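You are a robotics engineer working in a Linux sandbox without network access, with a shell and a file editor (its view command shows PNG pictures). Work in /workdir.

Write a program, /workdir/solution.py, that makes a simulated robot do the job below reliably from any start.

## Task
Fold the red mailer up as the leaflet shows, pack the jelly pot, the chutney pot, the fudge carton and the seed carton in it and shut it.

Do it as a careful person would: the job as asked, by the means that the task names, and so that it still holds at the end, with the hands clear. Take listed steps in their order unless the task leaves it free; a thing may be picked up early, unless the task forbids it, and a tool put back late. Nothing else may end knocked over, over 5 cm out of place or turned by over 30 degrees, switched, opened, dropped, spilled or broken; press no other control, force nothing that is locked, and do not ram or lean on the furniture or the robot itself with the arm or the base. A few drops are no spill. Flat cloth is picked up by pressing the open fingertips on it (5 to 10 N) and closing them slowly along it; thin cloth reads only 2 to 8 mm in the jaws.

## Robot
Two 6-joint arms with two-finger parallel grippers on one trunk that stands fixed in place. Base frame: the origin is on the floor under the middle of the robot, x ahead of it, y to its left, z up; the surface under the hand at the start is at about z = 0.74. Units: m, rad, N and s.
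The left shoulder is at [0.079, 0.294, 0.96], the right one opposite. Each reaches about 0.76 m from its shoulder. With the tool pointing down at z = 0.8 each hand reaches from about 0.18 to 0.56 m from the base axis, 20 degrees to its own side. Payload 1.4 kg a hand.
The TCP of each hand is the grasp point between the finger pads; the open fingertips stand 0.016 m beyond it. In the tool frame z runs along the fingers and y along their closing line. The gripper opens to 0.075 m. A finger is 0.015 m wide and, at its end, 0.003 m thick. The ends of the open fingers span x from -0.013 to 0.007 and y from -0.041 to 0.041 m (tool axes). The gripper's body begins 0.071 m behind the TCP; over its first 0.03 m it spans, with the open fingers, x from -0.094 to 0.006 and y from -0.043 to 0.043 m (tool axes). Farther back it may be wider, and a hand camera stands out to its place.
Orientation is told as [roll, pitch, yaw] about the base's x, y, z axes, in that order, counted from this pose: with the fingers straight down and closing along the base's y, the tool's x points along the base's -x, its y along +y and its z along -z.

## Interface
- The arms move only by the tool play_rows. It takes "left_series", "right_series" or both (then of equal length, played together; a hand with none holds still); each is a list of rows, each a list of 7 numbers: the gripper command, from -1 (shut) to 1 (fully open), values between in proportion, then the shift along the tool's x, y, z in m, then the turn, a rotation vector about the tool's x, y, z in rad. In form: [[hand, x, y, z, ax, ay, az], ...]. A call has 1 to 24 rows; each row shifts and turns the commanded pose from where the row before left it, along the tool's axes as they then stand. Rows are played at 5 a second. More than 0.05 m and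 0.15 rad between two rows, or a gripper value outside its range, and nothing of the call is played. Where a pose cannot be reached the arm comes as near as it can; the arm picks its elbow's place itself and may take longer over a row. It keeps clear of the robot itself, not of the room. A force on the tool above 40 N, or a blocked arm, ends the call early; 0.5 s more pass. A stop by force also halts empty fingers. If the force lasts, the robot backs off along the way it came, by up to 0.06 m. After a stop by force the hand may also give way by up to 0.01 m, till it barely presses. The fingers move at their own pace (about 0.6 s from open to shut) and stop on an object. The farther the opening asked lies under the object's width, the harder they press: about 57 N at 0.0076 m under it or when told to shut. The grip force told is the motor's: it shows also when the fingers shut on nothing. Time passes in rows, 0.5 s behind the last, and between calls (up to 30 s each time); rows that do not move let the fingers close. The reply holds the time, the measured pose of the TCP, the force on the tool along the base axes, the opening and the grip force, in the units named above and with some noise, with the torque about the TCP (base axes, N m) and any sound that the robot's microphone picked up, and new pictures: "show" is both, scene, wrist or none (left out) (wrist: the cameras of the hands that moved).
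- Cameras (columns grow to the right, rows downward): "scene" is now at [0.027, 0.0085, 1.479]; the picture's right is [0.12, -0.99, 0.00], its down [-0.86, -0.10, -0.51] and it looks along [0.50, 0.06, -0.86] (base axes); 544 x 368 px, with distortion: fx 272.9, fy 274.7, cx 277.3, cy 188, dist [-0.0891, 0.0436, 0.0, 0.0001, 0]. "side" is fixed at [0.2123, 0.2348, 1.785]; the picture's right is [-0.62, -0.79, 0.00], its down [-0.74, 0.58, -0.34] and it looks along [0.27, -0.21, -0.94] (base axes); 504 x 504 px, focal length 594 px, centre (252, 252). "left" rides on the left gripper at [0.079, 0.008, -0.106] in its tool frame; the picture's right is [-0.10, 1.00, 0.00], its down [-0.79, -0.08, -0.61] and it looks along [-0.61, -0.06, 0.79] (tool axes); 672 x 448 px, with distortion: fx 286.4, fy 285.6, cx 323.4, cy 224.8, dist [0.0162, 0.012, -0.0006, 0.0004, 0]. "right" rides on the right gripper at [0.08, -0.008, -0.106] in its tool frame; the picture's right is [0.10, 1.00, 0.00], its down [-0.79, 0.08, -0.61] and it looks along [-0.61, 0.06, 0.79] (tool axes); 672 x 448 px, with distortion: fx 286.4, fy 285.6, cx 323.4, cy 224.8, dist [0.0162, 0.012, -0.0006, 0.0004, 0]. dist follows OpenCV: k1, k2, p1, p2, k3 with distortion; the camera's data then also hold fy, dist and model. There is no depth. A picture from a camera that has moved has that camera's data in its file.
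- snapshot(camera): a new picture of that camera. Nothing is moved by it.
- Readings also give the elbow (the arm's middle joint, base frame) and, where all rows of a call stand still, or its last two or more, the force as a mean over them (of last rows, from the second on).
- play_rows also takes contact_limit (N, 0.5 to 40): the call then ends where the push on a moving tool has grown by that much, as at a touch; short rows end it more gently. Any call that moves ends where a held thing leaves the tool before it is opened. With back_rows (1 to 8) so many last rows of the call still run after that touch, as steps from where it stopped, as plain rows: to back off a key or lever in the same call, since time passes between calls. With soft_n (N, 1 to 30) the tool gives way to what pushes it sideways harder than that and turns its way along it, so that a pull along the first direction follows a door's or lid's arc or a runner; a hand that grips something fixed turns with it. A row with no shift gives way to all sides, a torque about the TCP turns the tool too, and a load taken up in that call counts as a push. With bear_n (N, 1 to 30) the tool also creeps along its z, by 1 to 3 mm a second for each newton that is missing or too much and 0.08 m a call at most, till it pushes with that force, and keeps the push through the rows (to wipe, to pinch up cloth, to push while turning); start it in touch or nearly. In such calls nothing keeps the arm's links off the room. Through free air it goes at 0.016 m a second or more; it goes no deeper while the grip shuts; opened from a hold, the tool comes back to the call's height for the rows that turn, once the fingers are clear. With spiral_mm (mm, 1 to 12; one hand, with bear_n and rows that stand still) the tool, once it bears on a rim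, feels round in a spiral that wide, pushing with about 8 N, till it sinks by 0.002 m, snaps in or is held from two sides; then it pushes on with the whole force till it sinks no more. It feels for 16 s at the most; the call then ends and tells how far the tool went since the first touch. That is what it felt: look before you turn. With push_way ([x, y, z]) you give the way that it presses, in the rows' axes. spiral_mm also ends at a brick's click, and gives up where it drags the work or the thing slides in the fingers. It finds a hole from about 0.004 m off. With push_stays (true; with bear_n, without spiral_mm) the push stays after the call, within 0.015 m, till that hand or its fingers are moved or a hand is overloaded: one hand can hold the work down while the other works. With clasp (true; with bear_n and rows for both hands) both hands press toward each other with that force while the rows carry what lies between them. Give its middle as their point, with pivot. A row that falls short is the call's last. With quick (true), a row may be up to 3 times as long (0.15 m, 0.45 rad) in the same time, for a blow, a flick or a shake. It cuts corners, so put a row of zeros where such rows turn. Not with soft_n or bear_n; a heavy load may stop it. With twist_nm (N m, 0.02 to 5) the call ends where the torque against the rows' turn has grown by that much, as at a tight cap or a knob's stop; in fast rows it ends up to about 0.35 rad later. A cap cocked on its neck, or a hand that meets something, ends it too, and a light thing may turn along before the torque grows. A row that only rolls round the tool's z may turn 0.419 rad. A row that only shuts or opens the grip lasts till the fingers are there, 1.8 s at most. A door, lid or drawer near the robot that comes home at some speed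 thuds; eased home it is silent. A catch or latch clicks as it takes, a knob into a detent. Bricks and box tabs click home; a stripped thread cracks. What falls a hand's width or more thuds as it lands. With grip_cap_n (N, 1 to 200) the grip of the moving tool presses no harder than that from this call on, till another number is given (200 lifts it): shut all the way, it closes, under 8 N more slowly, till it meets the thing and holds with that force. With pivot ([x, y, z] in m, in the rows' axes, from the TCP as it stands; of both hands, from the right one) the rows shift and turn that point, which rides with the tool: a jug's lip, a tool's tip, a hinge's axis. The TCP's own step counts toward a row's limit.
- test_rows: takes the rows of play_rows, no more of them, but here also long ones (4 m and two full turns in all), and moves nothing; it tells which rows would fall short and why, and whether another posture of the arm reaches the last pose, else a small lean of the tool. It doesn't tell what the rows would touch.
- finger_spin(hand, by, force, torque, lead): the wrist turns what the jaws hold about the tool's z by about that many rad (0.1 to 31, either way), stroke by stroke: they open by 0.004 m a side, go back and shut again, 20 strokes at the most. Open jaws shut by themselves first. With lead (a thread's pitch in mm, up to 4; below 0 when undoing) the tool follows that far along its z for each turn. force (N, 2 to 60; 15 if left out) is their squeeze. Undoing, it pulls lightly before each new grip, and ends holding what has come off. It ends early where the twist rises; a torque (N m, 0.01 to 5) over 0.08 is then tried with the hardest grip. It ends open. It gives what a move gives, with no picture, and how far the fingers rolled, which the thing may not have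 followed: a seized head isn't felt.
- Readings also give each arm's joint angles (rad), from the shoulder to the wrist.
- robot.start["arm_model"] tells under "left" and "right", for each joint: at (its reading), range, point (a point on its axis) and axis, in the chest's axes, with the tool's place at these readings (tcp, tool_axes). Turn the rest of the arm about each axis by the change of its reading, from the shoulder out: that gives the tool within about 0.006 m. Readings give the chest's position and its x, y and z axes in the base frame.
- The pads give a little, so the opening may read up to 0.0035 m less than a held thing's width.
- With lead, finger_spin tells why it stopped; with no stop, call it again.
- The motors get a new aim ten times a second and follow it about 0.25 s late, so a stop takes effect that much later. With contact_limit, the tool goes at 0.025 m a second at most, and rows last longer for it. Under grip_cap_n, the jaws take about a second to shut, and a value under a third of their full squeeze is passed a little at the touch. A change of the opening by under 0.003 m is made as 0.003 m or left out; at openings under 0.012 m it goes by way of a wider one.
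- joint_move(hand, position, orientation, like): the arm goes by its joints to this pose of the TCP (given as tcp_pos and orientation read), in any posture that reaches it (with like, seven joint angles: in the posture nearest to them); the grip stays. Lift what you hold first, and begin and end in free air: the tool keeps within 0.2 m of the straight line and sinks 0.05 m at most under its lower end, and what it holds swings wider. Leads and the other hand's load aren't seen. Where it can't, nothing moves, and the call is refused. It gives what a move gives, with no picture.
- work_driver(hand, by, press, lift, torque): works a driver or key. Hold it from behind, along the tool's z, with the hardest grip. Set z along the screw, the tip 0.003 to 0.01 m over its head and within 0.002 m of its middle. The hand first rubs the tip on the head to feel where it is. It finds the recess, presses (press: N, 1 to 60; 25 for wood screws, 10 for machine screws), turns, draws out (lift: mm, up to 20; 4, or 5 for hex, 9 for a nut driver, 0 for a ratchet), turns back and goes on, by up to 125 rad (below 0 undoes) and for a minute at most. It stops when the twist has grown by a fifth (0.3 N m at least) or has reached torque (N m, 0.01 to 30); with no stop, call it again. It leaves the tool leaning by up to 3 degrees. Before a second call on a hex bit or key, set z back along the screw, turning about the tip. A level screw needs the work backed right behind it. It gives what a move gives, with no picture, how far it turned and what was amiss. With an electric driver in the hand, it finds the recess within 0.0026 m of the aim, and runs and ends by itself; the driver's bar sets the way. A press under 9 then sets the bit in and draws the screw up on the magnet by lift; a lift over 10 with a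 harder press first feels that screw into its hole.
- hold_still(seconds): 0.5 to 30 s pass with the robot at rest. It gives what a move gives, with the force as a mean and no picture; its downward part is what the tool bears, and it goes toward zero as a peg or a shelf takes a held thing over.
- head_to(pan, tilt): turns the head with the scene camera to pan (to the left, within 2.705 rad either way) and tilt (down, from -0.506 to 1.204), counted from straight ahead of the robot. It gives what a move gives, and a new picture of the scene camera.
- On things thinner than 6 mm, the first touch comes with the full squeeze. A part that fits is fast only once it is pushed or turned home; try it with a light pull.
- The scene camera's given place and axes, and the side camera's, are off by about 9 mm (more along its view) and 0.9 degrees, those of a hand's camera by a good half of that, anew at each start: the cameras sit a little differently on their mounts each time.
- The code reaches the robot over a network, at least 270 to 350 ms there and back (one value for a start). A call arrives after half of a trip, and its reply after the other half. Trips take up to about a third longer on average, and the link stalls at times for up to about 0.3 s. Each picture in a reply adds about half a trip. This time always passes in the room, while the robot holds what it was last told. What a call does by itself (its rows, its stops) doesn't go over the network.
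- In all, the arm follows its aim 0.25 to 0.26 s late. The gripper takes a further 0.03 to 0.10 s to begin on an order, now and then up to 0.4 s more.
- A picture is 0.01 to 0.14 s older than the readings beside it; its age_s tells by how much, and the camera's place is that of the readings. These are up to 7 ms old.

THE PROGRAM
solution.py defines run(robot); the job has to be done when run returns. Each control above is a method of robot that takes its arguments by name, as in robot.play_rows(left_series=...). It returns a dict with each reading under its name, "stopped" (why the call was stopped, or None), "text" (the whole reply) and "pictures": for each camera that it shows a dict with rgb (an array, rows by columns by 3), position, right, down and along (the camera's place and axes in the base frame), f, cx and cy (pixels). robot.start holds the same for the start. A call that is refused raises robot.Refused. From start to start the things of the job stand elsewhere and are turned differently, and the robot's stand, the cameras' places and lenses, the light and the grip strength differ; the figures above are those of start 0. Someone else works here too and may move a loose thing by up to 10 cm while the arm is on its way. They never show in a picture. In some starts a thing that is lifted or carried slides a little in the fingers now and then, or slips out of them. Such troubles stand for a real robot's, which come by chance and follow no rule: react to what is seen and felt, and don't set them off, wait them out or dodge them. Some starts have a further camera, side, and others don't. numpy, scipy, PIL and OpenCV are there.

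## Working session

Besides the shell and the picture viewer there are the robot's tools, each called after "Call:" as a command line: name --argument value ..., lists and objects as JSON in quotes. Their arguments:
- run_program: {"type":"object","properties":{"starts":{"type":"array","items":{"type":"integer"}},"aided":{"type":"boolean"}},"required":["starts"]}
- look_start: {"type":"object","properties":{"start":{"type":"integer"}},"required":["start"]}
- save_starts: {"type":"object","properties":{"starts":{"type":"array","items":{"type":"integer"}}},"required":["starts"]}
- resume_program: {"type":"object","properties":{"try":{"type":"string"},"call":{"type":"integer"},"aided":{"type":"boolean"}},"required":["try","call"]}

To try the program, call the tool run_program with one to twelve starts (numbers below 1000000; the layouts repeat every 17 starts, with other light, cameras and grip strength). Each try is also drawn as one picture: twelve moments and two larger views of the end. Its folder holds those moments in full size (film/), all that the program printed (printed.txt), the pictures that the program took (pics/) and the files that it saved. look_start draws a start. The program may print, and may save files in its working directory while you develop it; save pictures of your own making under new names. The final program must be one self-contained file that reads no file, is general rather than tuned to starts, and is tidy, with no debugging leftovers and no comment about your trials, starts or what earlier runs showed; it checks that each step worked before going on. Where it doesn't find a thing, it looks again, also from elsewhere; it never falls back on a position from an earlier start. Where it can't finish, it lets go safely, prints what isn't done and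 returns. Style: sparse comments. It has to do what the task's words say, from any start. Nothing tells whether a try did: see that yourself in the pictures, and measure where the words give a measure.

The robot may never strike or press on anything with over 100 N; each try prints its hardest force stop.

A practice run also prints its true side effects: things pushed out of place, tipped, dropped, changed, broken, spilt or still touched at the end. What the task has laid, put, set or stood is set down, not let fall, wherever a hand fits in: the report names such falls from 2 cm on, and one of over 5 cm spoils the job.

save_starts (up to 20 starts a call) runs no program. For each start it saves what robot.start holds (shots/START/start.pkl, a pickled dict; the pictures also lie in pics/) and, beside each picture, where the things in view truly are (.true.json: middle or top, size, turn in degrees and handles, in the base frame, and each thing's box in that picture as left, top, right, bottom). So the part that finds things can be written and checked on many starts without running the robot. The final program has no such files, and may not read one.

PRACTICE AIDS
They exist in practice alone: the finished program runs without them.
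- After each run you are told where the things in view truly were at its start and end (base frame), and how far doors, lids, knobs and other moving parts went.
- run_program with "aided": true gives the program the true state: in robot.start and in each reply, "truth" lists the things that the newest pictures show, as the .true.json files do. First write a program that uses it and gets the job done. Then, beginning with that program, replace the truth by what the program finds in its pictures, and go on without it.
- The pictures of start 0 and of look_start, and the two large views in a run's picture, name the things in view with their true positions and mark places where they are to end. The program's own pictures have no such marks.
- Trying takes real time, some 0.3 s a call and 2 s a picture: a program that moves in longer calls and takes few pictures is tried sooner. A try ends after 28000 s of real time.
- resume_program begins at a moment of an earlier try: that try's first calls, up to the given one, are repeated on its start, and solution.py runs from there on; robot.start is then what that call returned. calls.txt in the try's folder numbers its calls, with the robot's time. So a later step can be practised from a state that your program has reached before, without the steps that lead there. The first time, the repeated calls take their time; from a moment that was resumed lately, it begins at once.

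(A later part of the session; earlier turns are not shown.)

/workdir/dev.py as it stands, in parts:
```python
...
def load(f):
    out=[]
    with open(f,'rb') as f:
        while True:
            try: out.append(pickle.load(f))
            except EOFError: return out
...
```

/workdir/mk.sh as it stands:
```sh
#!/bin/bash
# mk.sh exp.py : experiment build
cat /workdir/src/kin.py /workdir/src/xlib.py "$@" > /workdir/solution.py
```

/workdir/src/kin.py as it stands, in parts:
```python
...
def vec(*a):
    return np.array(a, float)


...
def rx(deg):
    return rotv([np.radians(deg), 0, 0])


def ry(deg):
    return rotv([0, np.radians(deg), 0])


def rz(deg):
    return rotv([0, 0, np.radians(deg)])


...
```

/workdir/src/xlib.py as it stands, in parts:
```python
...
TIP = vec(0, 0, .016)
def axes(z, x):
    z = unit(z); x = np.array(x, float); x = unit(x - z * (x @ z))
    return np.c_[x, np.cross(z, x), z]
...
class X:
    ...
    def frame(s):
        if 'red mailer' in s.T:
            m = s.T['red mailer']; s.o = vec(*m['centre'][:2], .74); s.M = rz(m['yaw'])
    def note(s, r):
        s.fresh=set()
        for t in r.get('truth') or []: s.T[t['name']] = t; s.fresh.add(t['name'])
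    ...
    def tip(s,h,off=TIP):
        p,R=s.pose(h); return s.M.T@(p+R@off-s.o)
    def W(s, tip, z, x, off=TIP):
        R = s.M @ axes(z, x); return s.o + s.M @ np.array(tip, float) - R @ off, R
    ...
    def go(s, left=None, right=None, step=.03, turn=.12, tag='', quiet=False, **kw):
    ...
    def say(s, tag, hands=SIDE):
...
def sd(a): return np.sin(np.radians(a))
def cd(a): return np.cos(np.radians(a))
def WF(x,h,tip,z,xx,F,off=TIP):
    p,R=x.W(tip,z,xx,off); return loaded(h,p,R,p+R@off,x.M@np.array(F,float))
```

```bash
cd /workdir
sed -i "s/extra = \[l for l in s.r\['text'\].split('\\\\n') if l and not l.startswith(STD)\]/extra = [l for l in s.r['text'].split('\\\\n') if l and not l.startswith(STD+('stops so far',))]/" src/xlib.py; grep -n "extra =" src/xlib.py; cat src/model.py; ls shots/1/pics; python3 -c "
import json;d=json.load(open('shots/1/pics/000_scene.true.json'))
for t in (d if isinstance(d,list) else d['things']): print(t)
"
```

```text
56:            extra = [l for l in s.r['text'].split('\n') if l and not l.startswith(STD+('stops so far',))]


# The mailer. Its frame: u to the right, v toward the lid, w up from the table.
CARD = .003


def _mirror(half):
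    return half + [(-u, v) for u, v in reversed(half)]


def _panels():
    notch = [(10.5 * np.sin(a), -116.5 + 10.5 * np.cos(a)) for a in np.radians([15, 45, 70, 90])]
    corner = [(62 + 25 * np.cos(a), 259.5 + 25 * np.sin(a)) for a in np.radians([0, 22, 45, 68, 90])]
    ear = [(100, 62.5), (149, 62.5), (154, 66), (154, 99.5), (128.5, 113.5), (100, 115.5)]
    out = {'base': (None, (0, 0), (1, 0), _mirror([(103, -59), (103, 59)])),
           'front': ('base', (0, -59), (-1, 0), _mirror(notch + [(100, -116.5), (100, -59)])),
           'back': ('base', (0, 59), (1, 0), _mirror([(100, 59), (100, 117.2)])),
           'lid': ('back', (0, 117.2), (1, 0), _mirror([(92, 117.2), (92, 232)])),
           'tuck': ('lid', (0, 232), (1, 0), _mirror([(87, 232)] + corner))}
    for s, n in ((1, 'R'), (-1, 'L')):
        for name, parent, at, poly in (
                ('fear', 'front', 100, [(u, -v) for u, v in ear]),
                ('bear', 'back', 100, ear),
                ('outer', 'base', 103, [(103, -60.5), (161.2, -60.5), (161.2, 60.5), (103, 60.5)]),
                ('top', 'outer' + n, 161.2, [(161.2, -56.5), (168, -56.5), (168, 56.5), (161.2, 56.5)]),
                ('inner', 'top' + n, 168, [(168, -56), (222.5, -53.5), (222.5, 53.5), (168, 56)]),
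                ('wing', 'lid', 92, [(92, 119.5), (102, 123), (112, 131), (122, 142), (133, 157), (140, 170),
                                     (140, 208), (92, 225)])):
            out[name + n] = (parent, (s * at, 0), (0, -s), [(s * u, v) for u, v in poly])
    table = {}
    for name, (parent, at, axis, poly) in out.items():
        poly = np.array(poly, float) / 1000
        if cv2.contourArea(poly.astype(np.float32), True) < 0:
            poly = poly[::-1]
        table[name] = (parent, vec(at[0] / 1000, at[1] / 1000, CARD / 2), vec(*axis, 0), poly)
    return table


PANELS = _panels()
NAMES = list(PANELS)
HINGES = NAMES[1:]
SLOTS = [np.array([(s * .093, t * .019), (s * .098, t * .019), (s * .098, t * .043), (s * .093, t * .043)])
         for s in (1, -1) for t in (1, -1)]


def frames(ang):
    """Each panel's turn and shift from the flat blank, for hinge angles in degrees."""
    out = {'base': (np.eye(3), np.zeros(3))}
    for name in HINGES:
        parent, at, axis, _ = PANELS[name]
        R, t = out[parent]
        J = rotv(axis * np.radians(ang.get(name, 0.)))
        out[name] = (R @ J, t + R @ (at - J @ at))
    return out


def inside(poly, pts):
    a, b = poly, np.roll(poly, -1, 0)
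    x, y = pts[:, :1], pts[:, 1:2]
    cross = ((a[:, 1] > y) != (b[:, 1] > y)) & (
        x < a[:, 0] + (y - a[:, 1]) * (b[:, 0] - a[:, 0]) / (b[:, 1] - a[:, 1] + 1e-12))
    return cross.sum(1) % 2 == 1


def _cut_edges(step=.004):
    """Points on the blank's cut edges: panel, place, outward normal."""
    rows = []
    loops = [(k, PANELS[n][3], 1) for k, n in enumerate(NAMES)]
    loops += [(0, p if cv2.contourArea(p.astype(np.float32), True) > 0 else p[::-1], -1) for p in SLOTS]
    for k, poly, sign in loops:
        for a, b in zip(poly, np.roll(poly, -1, 0)):
            size = np.linalg.norm(b - a)
            n = max(1, int(size / step))
            out = sign * vec(b[1] - a[1], a[0] - b[0]) / size
            for p in a + np.outer((np.arange(n) + .5) / n, b - a):
                beyond = (p + .0007 * out)[None]
                if sign < 0 or not any(inside(PANELS[m][3], beyond)[0] for m in NAMES):
                    if not (abs(p[0]) > .22 and .017 < abs(p[1]) < .045):
                        rows.append((k, *p, *out))
    rows = np.array(rows)
    return rows[:, 0].astype(int), rows[:, 1:3], rows[:, 3:]


EDGE_PANEL, EDGE_AT, EDGE_OUT = _cut_edges()


def hidden(F, eye, pts, own):
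    """Which points (mailer frame) another panel hides from the eye."""
    hid = np.zeros(len(pts), bool)
    for k, name in enumerate(NAMES):
        R, t = F[name]
        e, P = R.T @ (eye - t), (pts - t) @ R
        for w in (.0002, CARD - .0002):
            f = (w - e[2]) / (P[:, 2] - e[2] + 1e-12)
            sel = np.flatnonzero((f > 0) & (f < .999) & (own != k) & ~hid)
            if len(sel):
                hid[sel] = inside(PANELS[name][3], e[:2] + f[sel, None] * (P[sel, :2] - e[:2]))
    return hid


class View:
    """A picture with its camera; R and p may be corrected afterwards."""

    def __init__(self, pic):
        self.rgb = np.asarray(pic['rgb'])
        U, _, Vt = np.linalg.svd(np.c_[pic['right'], pic['down'], pic['along']])
        self.R, self.p = U @ Vt, np.array(pic['position'], float)
        self.f = vec(pic['f'], pic.get('fy', pic['f']))
        self.c = vec(pic['cx'], pic['cy']) - .5
        self.k = np.array(pic.get('dist', np.zeros(5)), float)
        self.h, self.w = self.rgb.shape[:2]
        self.img = cv2.GaussianBlur(self.rgb.astype(np.float32), (0, 0), .6)

    def pixels(self, Q):
        xy = Q[:, :2] / np.maximum(Q[:, 2:], 1e-3)
        r2 = np.minimum((xy ** 2).sum(1, keepdims=True), 3.)
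        k1, k2, p1, p2, k3 = self.k
        tang = 2 * xy * (xy @ vec(p2, p1))[:, None] + r2 * vec(p2, p1)
        return (xy * (1 + r2 * (k1 + r2 * (k2 + r2 * k3))) + tang) * self.f + self.c

    def project(self, P):
        return self.pixels((np.atleast_2d(P) - self.p) @ self.R)

    def rays(self, px):
        K = np.array([[self.f[0], 0, self.c[0]], [0, self.f[1], self.c[1]], [0, 0, 1]])
        xy = cv2.undistortPointsIter(np.asarray(px, float).reshape(-1, 1, 2), K, self.k, None, None,
                                     (3, 30, 1e-9)).reshape(-1, 2)
        return np.c_[xy, np.ones(len(xy))]

    def on_level(self, px, z):
        d = self.rays(px) @ self.R.T
        return self.p + d * ((z - self.p[2]) / d[:, 2:])

    def sees(self, px, rim=3):
        return (px[..., 0] > rim) & (px[..., 0] < self.w - 1 - rim) & (px[..., 1] > rim) & (px[..., 1] < self.h - 1 - rim)

    def sample(self, px, img=None):
        px = px.astype(np.float32)
        return cv2.remap(self.img if img is None else img, px[..., 0], px[..., 1], cv2.INTER_LINEAR,
                         borderMode=cv2.BORDER_REPLICATE)


def redness(c):
    return np.log((c[..., 0] + 6) / (c[..., 1] + 6))
000_left.json
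000_left.png
000_left.true.json
000_right.json
000_right.png
000_right.true.json
000_scene.json
000_scene.png
000_scene.true.json
000_side.json
000_side.png
000_side.true.json
{'name': 'red mailer', 'centre': [0.372, 0.095, 0.741], 'size': [0.206, 0.118, 0.003], 'yaw': -82.0, 'tilt': 0, 'foot_top_z': [0.74, 0.743], 'box': [228, 197, 304, 235]}
{'name': 'jelly pot', 'centre': [0.335, 0.402, 0.756], 'size': [0.044, 0.044, 0.032], 'yaw': 21.0, 'tilt': 0, 'foot_top_z': [0.74, 0.772], 'box': [147, 201, 166, 220]}
{'name': 'red mailer inside', 'top': [0.375, 0.096, 0.743], 'size': [0.162, 0.091], 'yaw': -82.0}
{'name': 'chutney pot', 'centre': [0.583, 0.347, 0.756], 'size': [0.044, 0.044, 0.032], 'yaw': 109.0, 'tilt': 0, 'foot_top_z': [0.74, 0.772], 'box': [192, 136, 201, 150]}
{'name': 'fudge carton', 'centre': [0.352, -0.206, 0.75], 'size': [0.06, 0.034, 0.02], 'yaw': -67.0, 'tilt': 0, 'foot_top_z': [0.74, 0.76], 'box': [361, 226, 387, 244]}
{'name': 'seed carton', 'centre': [0.467, -0.273, 0.749], 'size': [0.056, 0.038, 0.018], 'yaw': -97.0, 'tilt': 0, 'foot_top_z': [0.74, 0.758], 'box': [385, 192, 407, 210]}
{'name': 'red mailer right front ear', 'centre': [0.304, -0.042, 0.741], 'handles': [[0.311, -0.062, 0.741]], 'moves': 'turns', 'axis': [-0.99, -0.15, 0.0], 'pivot': [0.298, -0.017, 0.741], 'now': -0.0, 'shut_open': [90.0, 0.0], 'box': [302, 236, 323, 255]}
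{'name': 'red mailer right wall top', 'centre': [0.395, -0.068, 0.741], 'moves': 'turns', 'axis': [-0.99, -0.15, 0.0], 'pivot': [0.395, -0.064, 0.741], 'now': 0.0, 'shut_open': [90.0, 0.0], 'box': [322, 205, 327, 234]}
{'name': 'red mailer right inner wall', 'centre': [0.4, -0.099, 0.741], 'handles': [[0.403, -0.12, 0.741]], 'moves': 'turns', 'axis': [-0.99, -0.15, 0.0], 'pivot': [0.396, -0.071, 0.741], 'now': 0.0, 'shut_open': [90.0, 0.0], 'box': [324, 197, 348, 234]}
{'name': 'red mailer right outer wall', 'centre': [0.391, -0.036, 0.741], 'moves': 'turns', 'axis': [-0.99, -0.15, 0.0], 'pivot': [0.387, -0.007, 0.741], 'now': -0.0, 'shut_open': [90.0, 0.0], 'box': [301, 197, 325, 235]}
{'name': 'red mailer right back ear', 'centre': [0.476, -0.017, 0.741], 'handles': [[0.475, -0.038, 0.741]], 'moves': 'turns', 'axis': [-0.99, -0.15, 0.0], 'pivot': [0.474, 0.009, 0.741], 'now': 0.0, 'shut_open': [90.0, 0.0], 'box': [300, 180, 318, 197]}
{'name': 'red mailer front wall', 'centre': [0.285, 0.082, 0.741], 'moves': 'turns', 'axis': [-0.15, 0.99, 0.0], 'pivot': [0.313, 0.087, 0.741], 'now': 0.0, 'shut_open': [90.0, 0.0], 'box': [227, 234, 304, 256]}
{'name': 'red mailer left wall top', 'centre': [0.348, 0.258, 0.741], 'moves': 'turns', 'axis': [0.99, 0.15, 0.0], 'pivot': [0.348, 0.255, 0.741], 'now': 0.0, 'shut_open': [90.0, 0.0], 'box': [205, 197, 212, 234]}
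{'name': 'red mailer left outer wall', 'centre': [0.352, 0.226, 0.741], 'moves': 'turns', 'axis': [0.99, 0.15, 0.0], 'pivot': [0.356, 0.197, 0.741], 'now': -0.0, 'shut_open': [90.0, 0.0], 'box': [206, 197, 231, 235]}
{'name': 'red mailer left front ear', 'centre': [0.267, 0.207, 0.741], 'handles': [[0.268, 0.228, 0.741]], 'moves': 'turns', 'axis': [0.99, 0.15, 0.0], 'pivot': [0.269, 0.181, 0.741], 'now': -0.0, 'shut_open': [90.0, 0.0], 'box': [207, 236, 229, 255]}
{'name': 'red mailer left inner wall', 'centre': [0.343, 0.29, 0.741], 'handles': [[0.34, 0.31, 0.741]], 'moves': 'turns', 'axis': [0.99, 0.15, 0.0], 'pivot': [0.347, 0.261, 0.741], 'now': 0.0, 'shut_open': [90.0, 0.0], 'box': [184, 197, 209, 234]}
```

View /workdir/start0/pics/000_side.png

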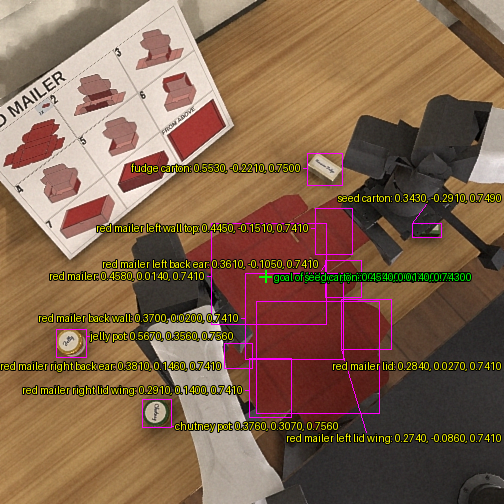

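```bash
cd /workdir; cat > exp/e8.py <<'E'
def run(robot):
    x=X(robot); W=x.W
    x.go(left=[W((-.25,0,.2),(0,0,-1),(0,-1,0))],right=[W((.3,0,.15),(0,0,-1),(0,-1,0))],show='scene',quiet=True)
    Z,Xx=(sd(25),0,-cd(25)),(0,-1,0)
    x.go(left=[(*W((-.06,0,.1),Z,Xx),-1),W((-.06,0,.025),Z,Xx)],quiet=True)
    x.go(left=[W((-.06,0,-.035),Z,Xx)],step=.008)
    def P(u,z,a=12): return W((u,0,z),(-sd(a),0,-cd(a)),Xx)
    x.go(right=[(*P(.24,.05),-1),P(.24,.015)],quiet=True)
    x.go(right=[P(.24,-.004),P(.204,-.004)],step=.005)
    x.go(right=[P(.204,.024)],step=.005)
    for u,z,a in ((.195,.035,12),(.185,.04,20),(.17,.04,30),(.15,.04,35),(.13,.04,35),(.11,.04,35),(.095,.04,35)):
        x.go(right=[P(u,z,a)],step=.005,show='scene' if u in(.185,.13,.095) else 'none')
    x.go(right=[P(.2,.05,35),P(.26,.08,35)],step=.015,show='both')
    for t in (2,10,20):
        x.r=robot.hold_still(seconds=t); x.note(x.r); x.say('wait',[])
E
./mk.sh exp/e8.py
```

```text
(no output)
```

Call:
run_program --starts '[1]' --aided true

```text
start 1: the program ran to its end; ended at 65 s after 17 calls; force stops 0; side effects: gift mailer is still touched; picture: runs/013_start1/film.png
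truly, at the start (base frame, m): red mailer middle [0.372, 0.095, 0.741], turned -82.0 degrees; jelly pot middle [0.335, 0.402, 0.756], turned 21.0 degrees; red mailer inside top [0.375, 0.096, 0.743], turned -82.0 degrees; chutney pot middle [0.583, 0.347, 0.756], turned 109.0 degrees; fudge carton middle [0.352, -0.206, 0.75], turned -67.0 degrees; seed carton middle [0.467, -0.273, 0.749], turned -97.0 degrees; red mailer right front ear middle [0.304, -0.042, 0.741], turned to -0.0 degrees (shut 90.0, open 0.0); red mailer right wall top middle [0.395, -0.068, 0.741], turned to 0.0 degrees (shut 90.0, open 0.0); red mailer right inner wall middle [0.4, -0.099, 0.741], turned to 0.0 degrees (shut 90.0, open 0.0); red mailer right outer wall middle [0.391, -0.036, 0.741], turned to -0.0 degrees (shut 90.0, open 0.0); red mailer right back ear middle [0.476, -0.017, 0.741], turned to 0.0 degrees (shut 90.0, open 0.0); red mailer front wall middle [0.285, 0.082, 0.741], turned to 0.0 degrees (shut 90.0, open 0.0); red mailer left wall top middle [0.348, 0.258, 0.741], turned to 0.0 degrees (shut 90.0, open 0.0); red mailer left outer wall middle [0.352, 0.226, 0.741], turned to -0.0 degrees (shut 90.0, open 0.0); red mailer left front ear middle [0.267, 0.207, 0.741], turned to -0.0 degrees (shut 90.0, open 0.0); red mailer left inner wall middle [0.343, 0.29, 0.741], turned to 0.0 degrees (shut 90.0, open 0.0)
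truly, at the end (base frame, m): red mailer middle [0.374, 0.089, 0.741], turned -82.0 degrees; jelly pot middle [0.335, 0.402, 0.756], turned 21.0 degrees; red mailer inside top [0.378, 0.089, 0.743], turned -82.0 degrees; chutney pot middle [0.583, 0.347, 0.756], turned 109.0 degrees; fudge carton middle [0.352, -0.206, 0.75], turned -67.0 degrees; seed carton middle [0.467, -0.273, 0.749], turned -97.0 degrees; red mailer left outer wall middle [0.355, 0.22, 0.742], turned to 0.1 degrees (shut 90.0, open 0.0); red mailer left wall top middle [0.35, 0.252, 0.742], turned to -0.0 degrees (shut 90.0, open 0.0); red mailer left back ear middle [0.442, 0.226, 0.742], turned to 0.0 degrees (shut 90.0, open 0.0); red mailer right inner wall middle [0.403, -0.106, 0.742], turned to -0.6 degrees (shut 90.0, open 0.0); red mailer back wall middle [0.461, 0.101, 0.741], turned to 0.0 degrees (shut 90.0, open 0.0); red mailer left front ear middle [0.27, 0.201, 0.742], turned to 0.0 degrees (shut 90.0, open 0.0); red mailer front wall middle [0.287, 0.076, 0.742], turned to 0.2 degrees (shut 90.0, open 0.0); red mailer left inner wall middle [0.345, 0.283, 0.742], turned to -0.0 degrees (shut 90.0, open 0.0); red mailer right wall top middle [0.398, -0.075, 0.742], turned to -0.7 degrees (shut 90.0, open 0.0); red mailer right outer wall middle [0.394, -0.043, 0.742], turned to 0.8 degrees (shut 90.0, open 0.0)
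truly, parts that move: red mailer right front ear turns from 90 (shut) to 0 (open) degrees: -0 at the start, -0 to -0 on the way, -0 at the end; red mailer right wall top turns from 90 (shut) to 0 (open) degrees: 0 at the start, -0.7 to 10.5 on the way, -0.7 at the end; red mailer right inner wall turns from 90 (shut) to 0 (open) degrees: 0 at the start, -0.6 to 10.3 on the way, -0.6 at the end; red mailer right outer wall turns from 90 (shut) to 0 (open) degrees: -0 at the start, -0 to 4.4 on the way, 0.8 at the end; red mailer right back ear turns from 90 (shut) to 0 (open) degrees: 0 at the start, 0 to 0.1 on the way, 0.1 at the end; red mailer front wall turns from 90 (shut) to 0 (open) degrees: 0 at the start, 0 to 0.2 on the way, 0.2 at the end; red mailer left wall top turns from 90 (shut) to 0 (open) degrees: 0 at the start, 0 to 0 on the way, -0 at the end; red mailer left outer wall turns from 90 (shut) to 0 (open) degrees: -0 at the start, -0 to 0.1 on the way, 0.1 at the end
#3  l[-55   5  -3] F[-7.8 -1.  17.7] g0 | M[4 1 1] y-82 t0 | 
#5  r[226   2   1] F[4.1 0.3 2.7] g0 | M[5 1 1] y-82 t0 | 
#6  r[225   2  15] F[ 3.8  0.8 -0.5] g0 | M[5 1 1] y-82 t0 | rwt=3 riw=2 row=4
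#7  r[222   2  25] F[ 4.6  0.8 -1.4] g0 | M[5 1 1] y-82 t0 | rwt=7 riw=7 row=4
#8  r[220   3  31] F[7.5 0.4 1.1] g0 | M[5 1 1] y-82 t0 | rwt=10 riw=10 row=4
#9  r[169   0  40] F[ 0.2 -0.3 -0.4] g0 | M[5 1 1] y-82 t0 | rwt=-1 riw=-1 row=1
#10  r[152   3  45] F[ 1.6 -0.3  1.1] g0 | M[5 1 1] y-82 t0 | rwt=-1 riw=-1 row=1
#11  r[131  -1  43] F[ 1.3 -0.4  1.1] g0 | M[5 1 1] y-82 t0 | rwt=-1 riw=-1 row=1
#12  r[111  -2  43] F[ 0.5 -0.2  0.8] g0 | M[5 1 1] y-82 t0 | rwt=-1 riw=-1 row=1
#13  r[96 -2 44] F[ 0.6 -0.3  0.9] g0 | M[5 1 1] y-82 t0 | rwt=-1 riw=-1 row=1
#14  r[259  -4  74] F[-1.3 -0.3 -2.3] g0 | M[5 1 1] y-82 t0 | rwt=-1 riw=-1 row=1
#14 wait | M[5 1 1] y-82 t0 | rwt=-1 riw=-1 row=1
#14 wait | M[6 1 1] y-82 t0 | rwt=-1 riw=-1 row=1
#14 wait | M[6 1 1] y-82 t0 | rwt=-1 riw=-1 row=1
```

```bash
cd /workdir
cat > exp/e9.py <<'E'
def run(robot):
    x=X(robot); W=x.W
    x.go(left=[W((-.3,0,.2),(0,0,-1),(0,-1,0))],right=[W((.2,0,.2),(0,0,-1),(0,-1,0))],show='scene',quiet=True)
    Z,Xx=(-sd(35),0,-cd(35)),(0,-1,0)
    x.go(right=[(*W((.04,0,.1),Z,Xx),-1),W((.04,0,.025),Z,Xx)],quiet=True)
    x.go(right=[W((.04,0,-.03),Z,Xx)],step=.008)
    gap=.06; g=gap/.0375-1
    def P(f,u,v,z,tilt,roll,yaw):
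        # f=+1: finger A (tool +y)
        R=rz(yaw)@rx(roll)@ry(-tilt)@axes((0,0,-1),(1,0,0))
        return W((u,v,z),R[:,2],R[:,0],vec(.005,f*(gap/2+.0015),.016))
    def tips(): print('     A',np.round(x.tip('left',vec(.005,gap/2+.0015,.016))*1e3),'B',np.round(x.tip('left',vec(.005,-gap/2-.0015,.016))*1e3))
    # tool y = z cross x = -v : A is at -v
    x.go(left=[(*P(1,-.24,-.03,.08,12,5,8),g),P(1,-.24,-.03,.015,12,5,8)],quiet=True)
    x.go(left=[P(1,-.24,-.03,-.003,12,5,8),P(1,-.204,-.03,-.003,12,5,8)],step=.005,show='both'); tips()
    x.go(left=[P(1,-.204,-.03,.008,12,-4,12),P(1,-.204,-.03,.02,12,-17,12)],step=.004,turn=.06,show='both'); tips()
    x.go(left=[P(1,-.204,-.03,.02,12,-17,-15)],step=.004,turn=.06,show='both'); tips()
    x.go(left=[P(-1,-.205,.028,.003,25,-17,-25)],step=.004,turn=.06,show='both'); tips()
    x.go(left=[P(-1,-.205,.028,.003,35,0,-25),P(-1,-.20,.028,.003,35,0,0)],step=.004,turn=.06,show='both'); tips()
    for u,z,a in ((-.185,.01,35),(-.16,.015,35),(-.14,.025,35),(-.12,.035,30),(-.105,.04,20)):
        x.go(left=[P(-1,u,.028,z,a,0,0)],step=.005,show='both'); tips()
    x.go(left=[P(-1,-.24,.028,.02,30,0,0)],step=.01,show='both')
    for t in (2,10):
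        x.r=robot.hold_still(seconds=t); x.note(x.r); x.say('wait',[])
E
./mk.sh exp/e9.py
```

```text
(no output)
```

Call:
run_program --starts '[1]' --aided true

```text
start 1: the program ran to its end; ended at 56 s after 17 calls; force stops 0; side effects: gift mailer is still touched; gift jelly is still touched; picture: runs/014_start1/film.png
truly, at the start (base frame, m): red mailer middle [0.372, 0.095, 0.741], turned -82.0 degrees; jelly pot middle [0.335, 0.402, 0.756], turned 21.0 degrees; red mailer inside top [0.375, 0.096, 0.743], turned -82.0 degrees; chutney pot middle [0.583, 0.347, 0.756], turned 109.0 degrees; fudge carton middle [0.352, -0.206, 0.75], turned -67.0 degrees; seed carton middle [0.467, -0.273, 0.749], turned -97.0 degrees; red mailer right front ear middle [0.304, -0.042, 0.741], turned to -0.0 degrees (shut 90.0, open 0.0); red mailer right wall top middle [0.395, -0.068, 0.741], turned to 0.0 degrees (shut 90.0, open 0.0); red mailer right inner wall middle [0.4, -0.099, 0.741], turned to 0.0 degrees (shut 90.0, open 0.0); red mailer right outer wall middle [0.391, -0.036, 0.741], turned to -0.0 degrees (shut 90.0, open 0.0); red mailer right back ear middle [0.476, -0.017, 0.741], turned to 0.0 degrees (shut 90.0, open 0.0); red mailer front wall middle [0.285, 0.082, 0.741], turned to 0.0 degrees (shut 90.0, open 0.0); red mailer left wall top middle [0.348, 0.258, 0.741], turned to 0.0 degrees (shut 90.0, open 0.0); red mailer left outer wall middle [0.352, 0.226, 0.741], turned to -0.0 degrees (shut 90.0, open 0.0); red mailer left front ear middle [0.267, 0.207, 0.741], turned to -0.0 degrees (shut 90.0, open 0.0); red mailer left inner wall middle [0.343, 0.29, 0.741], turned to 0.0 degrees (shut 90.0, open 0.0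)
truly, at the end (base frame, m): red mailer middle [0.374, 0.106, 0.741], turned -82.0 degrees; jelly pot middle [0.305, 0.371, 0.756], turned 52.0 degrees; red mailer inside top [0.378, 0.106, 0.743], turned -82.0 degrees; chutney pot middle [0.583, 0.347, 0.756], turned 109.0 degrees; fudge carton middle [0.352, -0.206, 0.75], turned -67.0 degrees; seed carton middle [0.467, -0.273, 0.749], turned -97.0 degrees; red mailer left inner wall middle [0.346, 0.3, 0.742], turned to -0.0 degrees (shut 90.0, open 0.0); red mailer right outer wall middle [0.393, -0.025, 0.742], turned to 0.0 degrees (shut 90.0, open 0.0); red mailer left wall top middle [0.35, 0.269, 0.742], turned to -0.1 degrees (shut 90.0, open 0.0); red mailer back wall middle [0.461, 0.119, 0.741], turned to 0.0 degrees (shut 90.0, open 0.0); red mailer front wall middle [0.287, 0.093, 0.742], turned to 0.1 degrees (shut 90.0, open 0.0); red mailer right back ear middle [0.478, -0.006, 0.742], turned to 0.0 degrees (shut 90.0, open 0.0); red mailer left outer wall middle [0.355, 0.237, 0.742], turned to 0.1 degrees (shut 90.0, open 0.0); red mailer right wall top middle [0.398, -0.057, 0.742], turned to -0.0 degrees (shut 90.0, open 0.0); red mailer right front ear middle [0.307, -0.031, 0.742], turned to 0.0 degrees (shut 90.0, open 0.0); red mailer right inner wall middle [0.403, -0.089, 0.742], turned to -0.0 degrees (shut 90.0, open 0.0)
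truly, parts that move: red mailer right front ear turns from 90 (shut) to 0 (open) degrees: -0 at the start, -0 to -0 on the way, 0 at the end; red mailer right wall top turns from 90 (shut) to 0 (open) degrees: 0 at the start, 0 to 0 on the way, -0 at the end; red mailer right inner wall turns from 90 (shut) to 0 (open) degrees: 0 at the start, 0 to 0 on the way, -0 at the end; red mailer right outer wall turns from 90 (shut) to 0 (open) degrees: -0 at the start, -0 to -0 on the way, 0 at the end; red mailer right back ear turns from 90 (shut) to 0 (open) degrees: 0 at the start, 0 to 0 on the way, 0 at the end; red mailer front wall turns from 90 (shut) to 0 (open) degrees: 0 at the start, 0 to 0.1 on the way, 0.1 at the end; red mailer left wall top turns from 90 (shut) to 0 (open) degrees: 0 at the start, -0.1 to 0 on the way, -0.1 at the end; red mailer left outer wall turns from 90 (shut) to 0 (open) degrees: -0 at the start, -0 to 0.1 on the way, 0.1 at the end
#3  r[32  6  6] F[ 4.8 -1.4  9.1] g0 | M[-10   3   1] y-82 t0 | 
#5  l[-246    5    1] F[-12.3  -6.5  20. ] g60 | M[-10   3   1] y-82 t0 | 
     A [-237.  -26.   -1.] B [-245.   36.    5.]
#6  l[-216   -1   11] F[-0.3  0.   0.1] g60 | M[-10   3   1] y-82 t0 | 
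     A [-205.  -29.   21.] B [-218.   30.    3.]
#7  l[-201    1   11] F[ 0.7  0.2 -1. ] g60 | M[-10   3   1] y-82 t0 | 
     A [-204.  -29.   21.] B [-189.   30.    3.]
#8  l[-220    2   13] F[ 1.3 -0.6 -1.6] g60 | M[-10   3   1] y-82 t0 | 
     A [-228.  -27.   24.] B [-203.   28.    6.]
#9  l[-224   38   22] F[-9.  -1.2  8.9] g60 | M[-10   3   1] y-82 t0 | 
     A [-220.    6.   20.] B [-220.   69.   29.]
#10  l[-202   27   23] F[-6.8 -0.3  6.5] g60 | M[-10   3   1] y-82 t0 | 
     A [-198.   -4.   23.] B [-199.   58.   29.]
#11  l[-177   16   22] F[-9.5 -1.6  8.2] g60 | M[-10   3   1] y-82 t0 | 
     A [-173.  -16.   23.] B [-174.   47.   26.]
#12  l[-169   12   17] F[-12.4  -1.7   6.6] g60 | M[-10   3   1] y-82 t0 | 
     A [-164.  -20.   18.] B [-164.   43.   22.]
#13  l[-124   -4   30] F[-0.3  0.2  0.8] g60 | M[-11   4   1] y-82 t0 | 
     A [-120.  -35.   33.] B [-120.   28.   33.]
#14  l[-110   -5   37] F[ 0.6  0.2 -0.6] g60 | M[-11   4   1] y-82 t0 | 
     A [-105.  -36.   39.] B [-105.   27.   39.]
#15  l[-238   -5   24] F[ 2.5  0.4 -0.9] g60 | M[-11   4   1] y-82 t0 | 
#15 wait | M[-11   4   1] y-82 t0 | 
#15 wait | M[-11   4   1] y-82 t0 |
```

```bash
cd /workdir; cat > tmp/lay.py <<'E'
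import json,glob,numpy as np
for s in range(17):
    T={}
    for f in glob.glob(f'shots/{s}/pics/*.true.json'):
        d=json.load(open(f))
        for t in (d if isinstance(d,list) else d['things']): T[t['name']]=t
    m=T['red mailer']; o=f"{s:2d} M({m['centre'][0]:.3f},{m['centre'][1]:.3f},{m['yaw']:.0f}) "
    for n in ('jelly pot','chutney pot','fudge carton','seed carton'):
        t=T.get(n)
        o+= f"{n[0]}({t['centre'][0]:.2f},{t['centre'][1]:.2f}) " if t else n[0]+'? '
    print(o,[k for k in T if not k.startswith('red mailer') and k.split()[-1] not in('pot','carton')], 'side' if glob.glob(f'shots/{s}/pics/*side.png') else '')
    if s==0:
        for k,t in T.items():
            if 'handles' in t: print('   ',k,t['handles'])
E
python3 tmp/lay.py
```

```text
 0 M(0.458,0.014,86) j(0.57,0.36) c(0.38,0.31) f(0.55,-0.22) s(0.34,-0.29)  [] side
    red mailer right back ear [[0.386, 0.166, 0.741]]
    red mailer right lid wing [[0.28, 0.161, 0.741]]
    red mailer left lid wing [[0.26, -0.105, 0.741]]
    red mailer left back ear [[0.364, -0.126, 0.741]]
    red mailer right inner wall [[0.474, 0.23, 0.741]]
 1 M(0.372,0.095,-82) j(0.34,0.40) c(0.58,0.35) f(0.35,-0.21) s(0.47,-0.27)  [] side
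 2 M(0.421,0.091,-121) j(0.42,0.46) c(0.45,0.34) f(0.35,-0.30) s(0.46,-0.35)  [] side
 3 M(0.350,-0.067,8) j(0.23,0.24) c(0.33,0.26) f(0.35,-0.33) s(0.44,-0.34)  [] side
 4 M(0.489,0.062,-40) j(0.39,0.51) c(0.50,0.37) f(0.69,-0.19) s(0.46,-0.27)  [] side
 5 M(0.462,-0.146,-68) j(0.49,0.14) c(0.45,0.26) f(0.63,-0.51) s(0.49,-0.48)  [] side
 6 M(0.374,-0.029,-16) j(0.27,0.43) c(0.57,0.20) f(0.55,-0.36) s(0.36,-0.23)  [] side
 7 M(0.453,0.082,-34) j(0.42,0.34) c(0.31,0.33) f(0.57,-0.34) s(0.51,-0.14)  [] side
 8 M(0.421,0.074,-48) j(0.36,0.29) c(0.32,0.50) f(0.32,-0.26) s(0.50,-0.32)  [] side
 9 M(0.377,-0.114,-80) j(0.33,0.33) c(0.54,0.39) f(0.33,-0.47) s(0.40,-0.54)  [] side
10 M(0.437,-0.013,50) j(0.41,0.42) c(0.60,0.24) f(0.55,-0.20) s(0.40,-0.37)  [] side
11 M(0.336,0.114,-88) j(0.25,0.30) c(0.57,0.26) f(0.34,-0.20) s(0.30,-0.30)  [] side
12 M(0.317,0.119,-105) j(0.34,0.57) c(0.32,0.48) f(0.29,-0.17) s(0.41,-0.14)  [] side
13 M(0.439,-0.123,-133) j(0.38,0.13) c(0.61,0.27) f(0.44,-0.52) s(0.51,-0.42)  [] side
14 M(0.342,0.012,-85) j(0.49,0.52) c(0.26,0.37) f(0.23,-0.22) s(0.52,-0.24)  [] side
15 M(0.394,-0.038,-124) j(0.57,0.28) c(0.31,0.29) f(0.37,-0.45) s(0.37,-0.29)  [] side
16 M(0.300,-0.002,-103) j(0.24,0.37) c(0.38,0.45) f(0.27,-0.36) s(0.38,-0.27)  [] side
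```

```bash
cd /workdir; sed -i 's/Z,Xx=(-sd(35),0,-cd(35))/Z,Xx=(-sd(15),0,-cd(15))/; s/-.03,/-.015,/g; s/,.028,/,.043,/g; s/W((.04,0,-.015)/W((.04,0,-.03)/' exp/e9.py; grep -n "W((.04" exp/e9.py; ./mk.sh exp/e9.py
```

```text
5:    x.go(right=[(*W((.04,0,.1),Z,Xx),-1),W((.04,0,.025),Z,Xx)],quiet=True)
6:    x.go(right=[W((.04,0,-.03),Z,Xx)],step=.008)
```

Call:
run_program --starts '[14]' --aided true

```text
start 14: the program ran to its end; ended at 57 s after 17 calls; force stops 1, the hardest at 40 N; side effects: gift mailer is still touched; gift chutney is still touched; picture: runs/015_start14/film.png
truly, at the start (base frame, m): red mailer middle [0.342, 0.012, 0.741], turned -85.0 degrees; jelly pot middle [0.488, 0.517, 0.756], turned -53.0 degrees; red mailer inside top [0.346, 0.012, 0.743], turned -85.0 degrees; chutney pot middle [0.26, 0.367, 0.756], turned 62.0 degrees; fudge carton middle [0.232, -0.222, 0.75], turned 9.0 degrees; seed carton middle [0.521, -0.237, 0.749], turned 57.0 degrees; red mailer left inner wall middle [0.325, 0.208, 0.741], turned to 0.0 degrees (shut 90.0, open 0.0); red mailer left wall top middle [0.327, 0.176, 0.741], turned to 0.0 degrees (shut 90.0, open 0.0); red mailer left outer wall middle [0.33, 0.144, 0.741], turned to -0.0 degrees (shut 90.0, open 0.0); red mailer left front ear middle [0.244, 0.13, 0.741], turned to -0.0 degrees (shut 90.0, open 0.0); red mailer left back ear middle [0.417, 0.145, 0.741], turned to 0.0 degrees (shut 90.0, open 0.0); red mailer right inner wall middle [0.359, -0.184, 0.741], turned to 0.0 degrees (shut 90.0, open 0.0); red mailer left lid wing middle [0.507, 0.14, 0.741], turned to 0.0 degrees (shut 90.0, open 0.0); red mailer front wall middle [0.254, 0.004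, 0.741], turned to 0.0 degrees (shut 90.0, open 0.0); red mailer right wall top middle [0.356, -0.153, 0.741], turned to 0.0 degrees (shut 90.0, open 0.0); red mailer back wall middle [0.43, 0.019, 0.741], turned to -0.0 degrees (shut 90.0, open 0.0)
truly, at the end (base frame, m): red mailer middle [0.343, 0.008, 0.741], turned -85.0 degrees; jelly pot middle [0.488, 0.517, 0.756], turned -53.0 degrees; red mailer inside top [0.347, 0.009, 0.743], turned -85.0 degrees; chutney pot middle [0.257, 0.373, 0.756], turned 60.0 degrees; fudge carton middle [0.232, -0.222, 0.75], turned 9.0 degrees; seed carton middle [0.521, -0.237, 0.749], turned 57.0 degrees; red mailer left inner wall middle [0.328, 0.205, 0.742], turned to 0.0 degrees (shut 90.0, open 0.0); red mailer right outer wall middle [0.354, -0.124, 0.742], turned to 0.1 degrees (shut 90.0, open 0.0); red mailer left wall top middle [0.33, 0.173, 0.742], turned to -0.1 degrees (shut 90.0, open 0.0); red mailer back wall middle [0.431, 0.016, 0.741], turned to 0.0 degrees (shut 90.0, open 0.0); red mailer front wall middle [0.256, 0.001, 0.742], turned to 0.2 degrees (shut 90.0, open 0.0); red mailer right wall top middle [0.356, -0.156, 0.742], turned to -0.0 degrees (shut 90.0, open 0.0); red mailer right back ear middle [0.44, -0.11, 0.742], turned to 0.0 degrees (shut 90.0, open 0.0); red mailer right front ear middle [0.267, -0.124, 0.742], turned to 0.0 degrees (shut 90.0, open 0.0); red mailer left outer wall middle [0.333, 0.141, 0.742], turned to 0.0 degrees (shut 90.0, open 0.0); red mailer right inner wall middle [0.359, -0.188, 0.742], turned to -0.0 degrees (shut 90.0, open 0.0)
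truly, parts that move: red mailer left inner wall turns from 90 (shut) to 0 (open) degrees: 0 at the start, 0 to 1.5 on the way, 0 at the end; red mailer left wall top turns from 90 (shut) to 0 (open) degrees: 0 at the start, -0.1 to 1.8 on the way, -0.1 at the end; red mailer left outer wall turns from 90 (shut) to 0 (open) degrees: -0 at the start, -0 to 2.9 on the way, 0 at the end; red mailer left front ear turns from 90 (shut) to 0 (open) degrees: -0 at the start, -0 to -0 on the way, 0 at the end; red mailer left back ear turns from 90 (shut) to 0 (open) degrees: 0 at the start, 0 to 0 on the way, 0 at the end; red mailer right inner wall turns from 90 (shut) to 0 (open) degrees: 0 at the start, 0 to 0 on the way, -0 at the end; red mailer left lid wing turns from 90 (shut) to 0 (open) degrees: 0 at the start, 0 to 0 on the way, 0 at the end; red mailer front wall turns from 90 (shut) to 0 (open) degrees: 0 at the start, 0 to 0.2 on the way, 0.2 at the end
#3  r[39  2  9] F[ 5.5 -1.3 15.1] g0 | M[0 0 1] y-85 t0 | 
#5  l[-247   18    3] F[-14.9  -6.9  25.4] g60 | M[0 0 1] y-85 t0 | 
     A [-238.  -12.   -0.] B [-246.   50.    6.]
#6  l[-220   15   10] F[-1.4  0.2 -0.2] g60 | M[0 0 1] y-85 t0 | liw=1 lwt=1 low=1
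     A [-209.  -13.   20.] B [-222.   46.    3.]
#7  l[-231   17   11] F[-7.5  1.4  4.5] g60 | M[0 0 1] y-85 t0 | liw=1 lwt=1
     A [-232.  -13.   22.] B [-220.   45.    2.]
#8  l[-238   19   14] F[-4.7  0.7  2.1] g60 | M[ 0 -1  1] y-85 t0 | liw=1 lwt=1 low=2
     A [-246.  -10.   25.] B [-221.   45.    6.]
#9  l[-225   20    4] F[-17.5  -4.4  14.2] g60 | M[1 1 1] y-86 t0 | liw=2 lwt=2 low=3
     A [-221.  -12.    6.] B [-221.   51.    7.]
#10  l[-224   20    3] F[-24.1  -5.4  18.6] g60 | M[1 1 1] y-86 t0 | liw=2 lwt=2 low=3
     A [-219.  -12.    5.] B [-220.   51.    6.]
  >> stopped in row 6 (left hand): the force on the tool passed its limit at 40 N (the readings are from after the stop); the commanded pose is now the measured one ['stopped in row 6 (left hand): the force on the tool passed its limit at 40 N (the readings are from after the stop); the commanded pose is now the measured one']
#11  l[-227   20    3] F[ 0.   0.1 -0.1] g60 | M[3 1 1] y-86 t0 | liw=1 lwt=1 low=1
     A [-222.  -12.    5.] B [-223.   51.    5.]
#12  l[-141   13   24] F[ 2.1  0.5 -1. ] g60 | M[4 1 1] y-85 t0 | 
     A [-137.  -18.   27.] B [-137.   45.   27.]
#13  l[-121   10   33] F[0.4 0.4 2. ] g60 | M[4 1 1] y-85 t0 | 
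     A [-117.  -22.   36.] B [-117.   41.   35.]
#14  l[-107   10   39] F[ 0.  -0.2  2.8] g60 | M[4 1 1] y-85 t0 | 
     A [-102.  -21.   41.] B [-102.   42.   41.]
#15  l[-237   12   20] F[ 4.7  1.2 -3. ] g60 | M[4 1 1] y-85 t0 | 
#15 wait | M[4 1 1] y-85 t0 | 
#15 wait | M[4 1 1] y-85 t0 |
```

```bash
cd /workdir
cat > exp/e10.py <<'E'
def run(robot):
    x=X(robot); W=x.W
    x.go(left=[W((-.25,0,.2),(0,0,-1),(0,-1,0))],right=[W((.3,0,.15),(0,0,-1),(0,-1,0))],show='scene',quiet=True)
    Z,Xx=(sd(20),0,-cd(20)),(0,-1,0)
    V=.085
    x.go(left=[(*W((-.06,V,.1),Z,Xx),-1),W((-.06,V,.025),Z,Xx)],quiet=True)
    x.go(left=[W((-.06,V,-.035),Z,Xx)],step=.008)
    x.frame()
    def P(u,z,a=8): return W((u,V,z),(-sd(a),0,-cd(a)),Xx,TIP+vec(0,.003,0))
    x.go(right=[(*P(.17,.05),-1),P(.165,.015)],quiet=True)
    x.go(right=[P(.165,-.004),P(.132,-.004)],step=.005,show='wrist')
    for th in (15,30,45,60,75):
        x.go(right=[P(.1+.034*cd(th),.034*sd(th)+.002)],step=.003,show='wrist' if th in(30,60) else 'none',tag=str(th))
    x.go(right=[P(.12,.09),P(.2,.09)],step=.015,show='both')
    for t in (2,10,20):
        x.r=robot.hold_still(seconds=t); x.note(x.r); x.say('wait',[])
E
./mk.sh exp/e10.py
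```

```text
(no output)
```

Call:
run_program --starts '[1]' --aided true

```text
start 1: the program ran to its end; ended at 58 s after 14 calls; force stops 0; side effects: gift mailer back is still touched; picture: runs/016_start1/film.png
truly, at the start (base frame, m): red mailer middle [0.372, 0.095, 0.741], turned -82.0 degrees; jelly pot middle [0.335, 0.402, 0.756], turned 21.0 degrees; red mailer inside top [0.375, 0.096, 0.743], turned -82.0 degrees; chutney pot middle [0.583, 0.347, 0.756], turned 109.0 degrees; fudge carton middle [0.352, -0.206, 0.75], turned -67.0 degrees; seed carton middle [0.467, -0.273, 0.749], turned -97.0 degrees; red mailer right front ear middle [0.304, -0.042, 0.741], turned to -0.0 degrees (shut 90.0, open 0.0); red mailer right wall top middle [0.395, -0.068, 0.741], turned to 0.0 degrees (shut 90.0, open 0.0); red mailer right inner wall middle [0.4, -0.099, 0.741], turned to 0.0 degrees (shut 90.0, open 0.0); red mailer right outer wall middle [0.391, -0.036, 0.741], turned to -0.0 degrees (shut 90.0, open 0.0); red mailer right back ear middle [0.476, -0.017, 0.741], turned to 0.0 degrees (shut 90.0, open 0.0); red mailer front wall middle [0.285, 0.082, 0.741], turned to 0.0 degrees (shut 90.0, open 0.0); red mailer left wall top middle [0.348, 0.258, 0.741], turned to 0.0 degrees (shut 90.0, open 0.0); red mailer left outer wall middle [0.352, 0.226, 0.741], turned to -0.0 degrees (shut 90.0, open 0.0); red mailer left front ear middle [0.267, 0.207, 0.741], turned to -0.0 degrees (shut 90.0, open 0.0); red mailer left inner wall middle [0.343, 0.29, 0.741], turned to 0.0 degrees (shut 90.0, open 0.0)
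truly, at the end (base frame, m): red mailer middle [0.372, 0.095, 0.742], turned -82.0 degrees; jelly pot middle [0.335, 0.402, 0.756], turned 21.0 degrees; red mailer inside top [0.376, 0.095, 0.743], turned -82.0 degrees; chutney pot middle [0.583, 0.347, 0.756], turned 109.0 degrees; fudge carton middle [0.352, -0.206, 0.75], turned -67.0 degrees; seed carton middle [0.467, -0.273, 0.749], turned -97.0 degrees; red mailer right back ear middle [0.476, -0.017, 0.742], turned to 0.0 degrees (shut 90.0, open 0.0); red mailer left back ear middle [0.439, 0.232, 0.742], turned to 0.1 degrees (shut 90.0, open 0.0); red mailer back wall middle [0.459, 0.107, 0.741], turned to -0.0 degrees (shut 90.0, open 0.0); red mailer left lid wing middle [0.529, 0.232, 0.742], turned to 0.1 degrees (shut 90.0, open 0.0); red mailer right outer wall middle [0.391, -0.036, 0.742], turned to -0.0 degrees (shut 90.0, open 0.0); red mailer right wall top middle [0.396, -0.068, 0.742], turned to -0.0 degrees (shut 90.0, open 0.0); red mailer lid middle [0.544, 0.12, 0.741], turned to 0.0 degrees (shut 90.0, open 0.0); red mailer left outer wall middle [0.352, 0.226, 0.742], turned to 0.0 degrees (shut 90.0, open 0.0); red mailer right lid wing middle [0.562, 0.008, 0.742], turned to 0.0 degrees (shut 90.0, open 0.0); red mailer right inner wall middle [0.4, -0.1, 0.742], turned to 0.0 degrees (shut 90.0, open 0.0)
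truly, parts that move: red mailer right front ear turns from 90 (shut) to 0 (open) degrees: -0 at the start, -0 to -0 on the way, -0 at the end; red mailer right wall top turns from 90 (shut) to 0 (open) degrees: 0 at the start, 0 to 0 on the way, -0 at the end; red mailer right inner wall turns from 90 (shut) to 0 (open) degrees: 0 at the start, 0 to 0 on the way, 0 at the end; red mailer right outer wall turns from 90 (shut) to 0 (open) degrees: -0 at the start, -0 to -0 on the way, -0 at the end; red mailer right back ear turns from 90 (shut) to 0 (open) degrees: 0 at the start, 0 to 11.3 on the way, 0 at the end; red mailer front wall turns from 90 (shut) to 0 (open) degrees: 0 at the start, 0 to 0 on the way, -0 at the end; red mailer left wall top turns from 90 (shut) to 0 (open) degrees: 0 at the start, 0 to 0 on the way, -0 at the end; red mailer left outer wall turns from 90 (shut) to 0 (open) degrees: -0 at the start, -0 to -0 on the way, 0 at the end
#3  l[-59  88  -2] F[-4.2 -1.3 11.3] g0 | M[0 0 2] y-82 t0 | 
#5  r[151  89   2] F[2.4 0.2 1.7] g0 | M[0 0 2] y-82 t0 | 
#6 15 r[151  89   7] F[ 2.1  0.6 -0.3] g0 | M[0 0 2] y-82 t0 | rbe=4
#7 30 r[150  89  13] F[ 2.   0.6 -1.7] g0 | M[0 0 2] y-82 t0 | rbe=11
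#8 45 r[128  88  30] F[ 0.2  0.3 -1. ] g0 | M[0 0 2] y-82 t0 | 
  !! reach right (np.float64(0.010379591589342485), 2) [0.5292 1.3353 0.4604 1.2926 1.4417 0.393 ]
#9 60 r[122  88  35] F[-0.2  0.4 -3.3] g0 | M[0 0 2] y-82 t0 | 
  !! reach right (np.float64(-0.21295220404316423), 2) [0.5434 1.4371 0.2403 1.4091 1.4425 0.4073]
#10 75 r[114  88  39] F[-1.3  0.3 -9. ] g0 | M[0 0 2] y-82 t0 | 
  !! reach right (np.float64(-0.2749361774190496), 3) [0.524  1.3312 0.2403 1.5174 1.4414 0.3878]
  >> None ["right hand out of reach, approached as far as the arm can: row 2 (row 2: the arm can't take that pose from this posture; short by 0.007 m and 0.0 rad)"]
#11  r[119  81  46] F[0.5 0.1 3.3] g0 | M[0 0 2] y-82 t0 | 
#11 wait | M[0 0 2] y-82 t0 | 
#11 wait | M[0 0 2] y-82 t0 | 
#11 wait | M[0 0 2] y-82 t0 |
```

```bash
cd /workdir
cat > exp/e10.py <<'E'
def run(robot):
    x=X(robot); W=x.W
    x.go(left=[W((-.25,0,.2),(0,0,-1),(0,-1,0))],right=[W((.3,0,.15),(0,0,-1),(0,-1,0))],show='scene',quiet=True)
    Z,Xx=(sd(20),sd(-5),-cd(20)),(.3,-1,0)
    V=-.083
    x.go(left=[(*W((-.05,V,.1),Z,(1*0-1,-.2,0)),-1),W((-.05,V,.025),Z,(-1,-.2,0))],quiet=True)
    x.go(left=[W((-.05,V,-.05),Z,(-1,-.2,0))],step=.008)
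    x.frame()
    Xx=(0,-1,0); off=TIP+vec(0,.003,0)
    def P(u,z,F=(0,0,0),a=8): return WF(x,'right',(u,V,z),(-sd(a),0,-cd(a)),Xx,F,off)
    x.go(right=[(*P(.17,.05),-1),P(.162,.015)],quiet=True)
    x.go(right=[P(.162,-.004),P(.154,-.003,(-7,0,0))],step=.005,show='wrist')
    for th in (7,15,22,30,40,50,60,75):
        N=7;f=1
        x.go(right=[P(.1+.054*cd(th),.054*sd(th)+.002,(-N*cd(th)-f*sd(th),0,-N*sd(th)+f*cd(th)))],step=.004,show='wrist' if th in(30,60) else 'none',tag=str(th))
    x.go(right=[P(.12,.09),P(.2,.09)],step=.015,show='both')
    for t in (2,10,20):
        x.r=robot.hold_still(seconds=t); x.note(x.r); x.say('wait',[])
E
./mk.sh exp/e10.py
```

```text
(no output)
```

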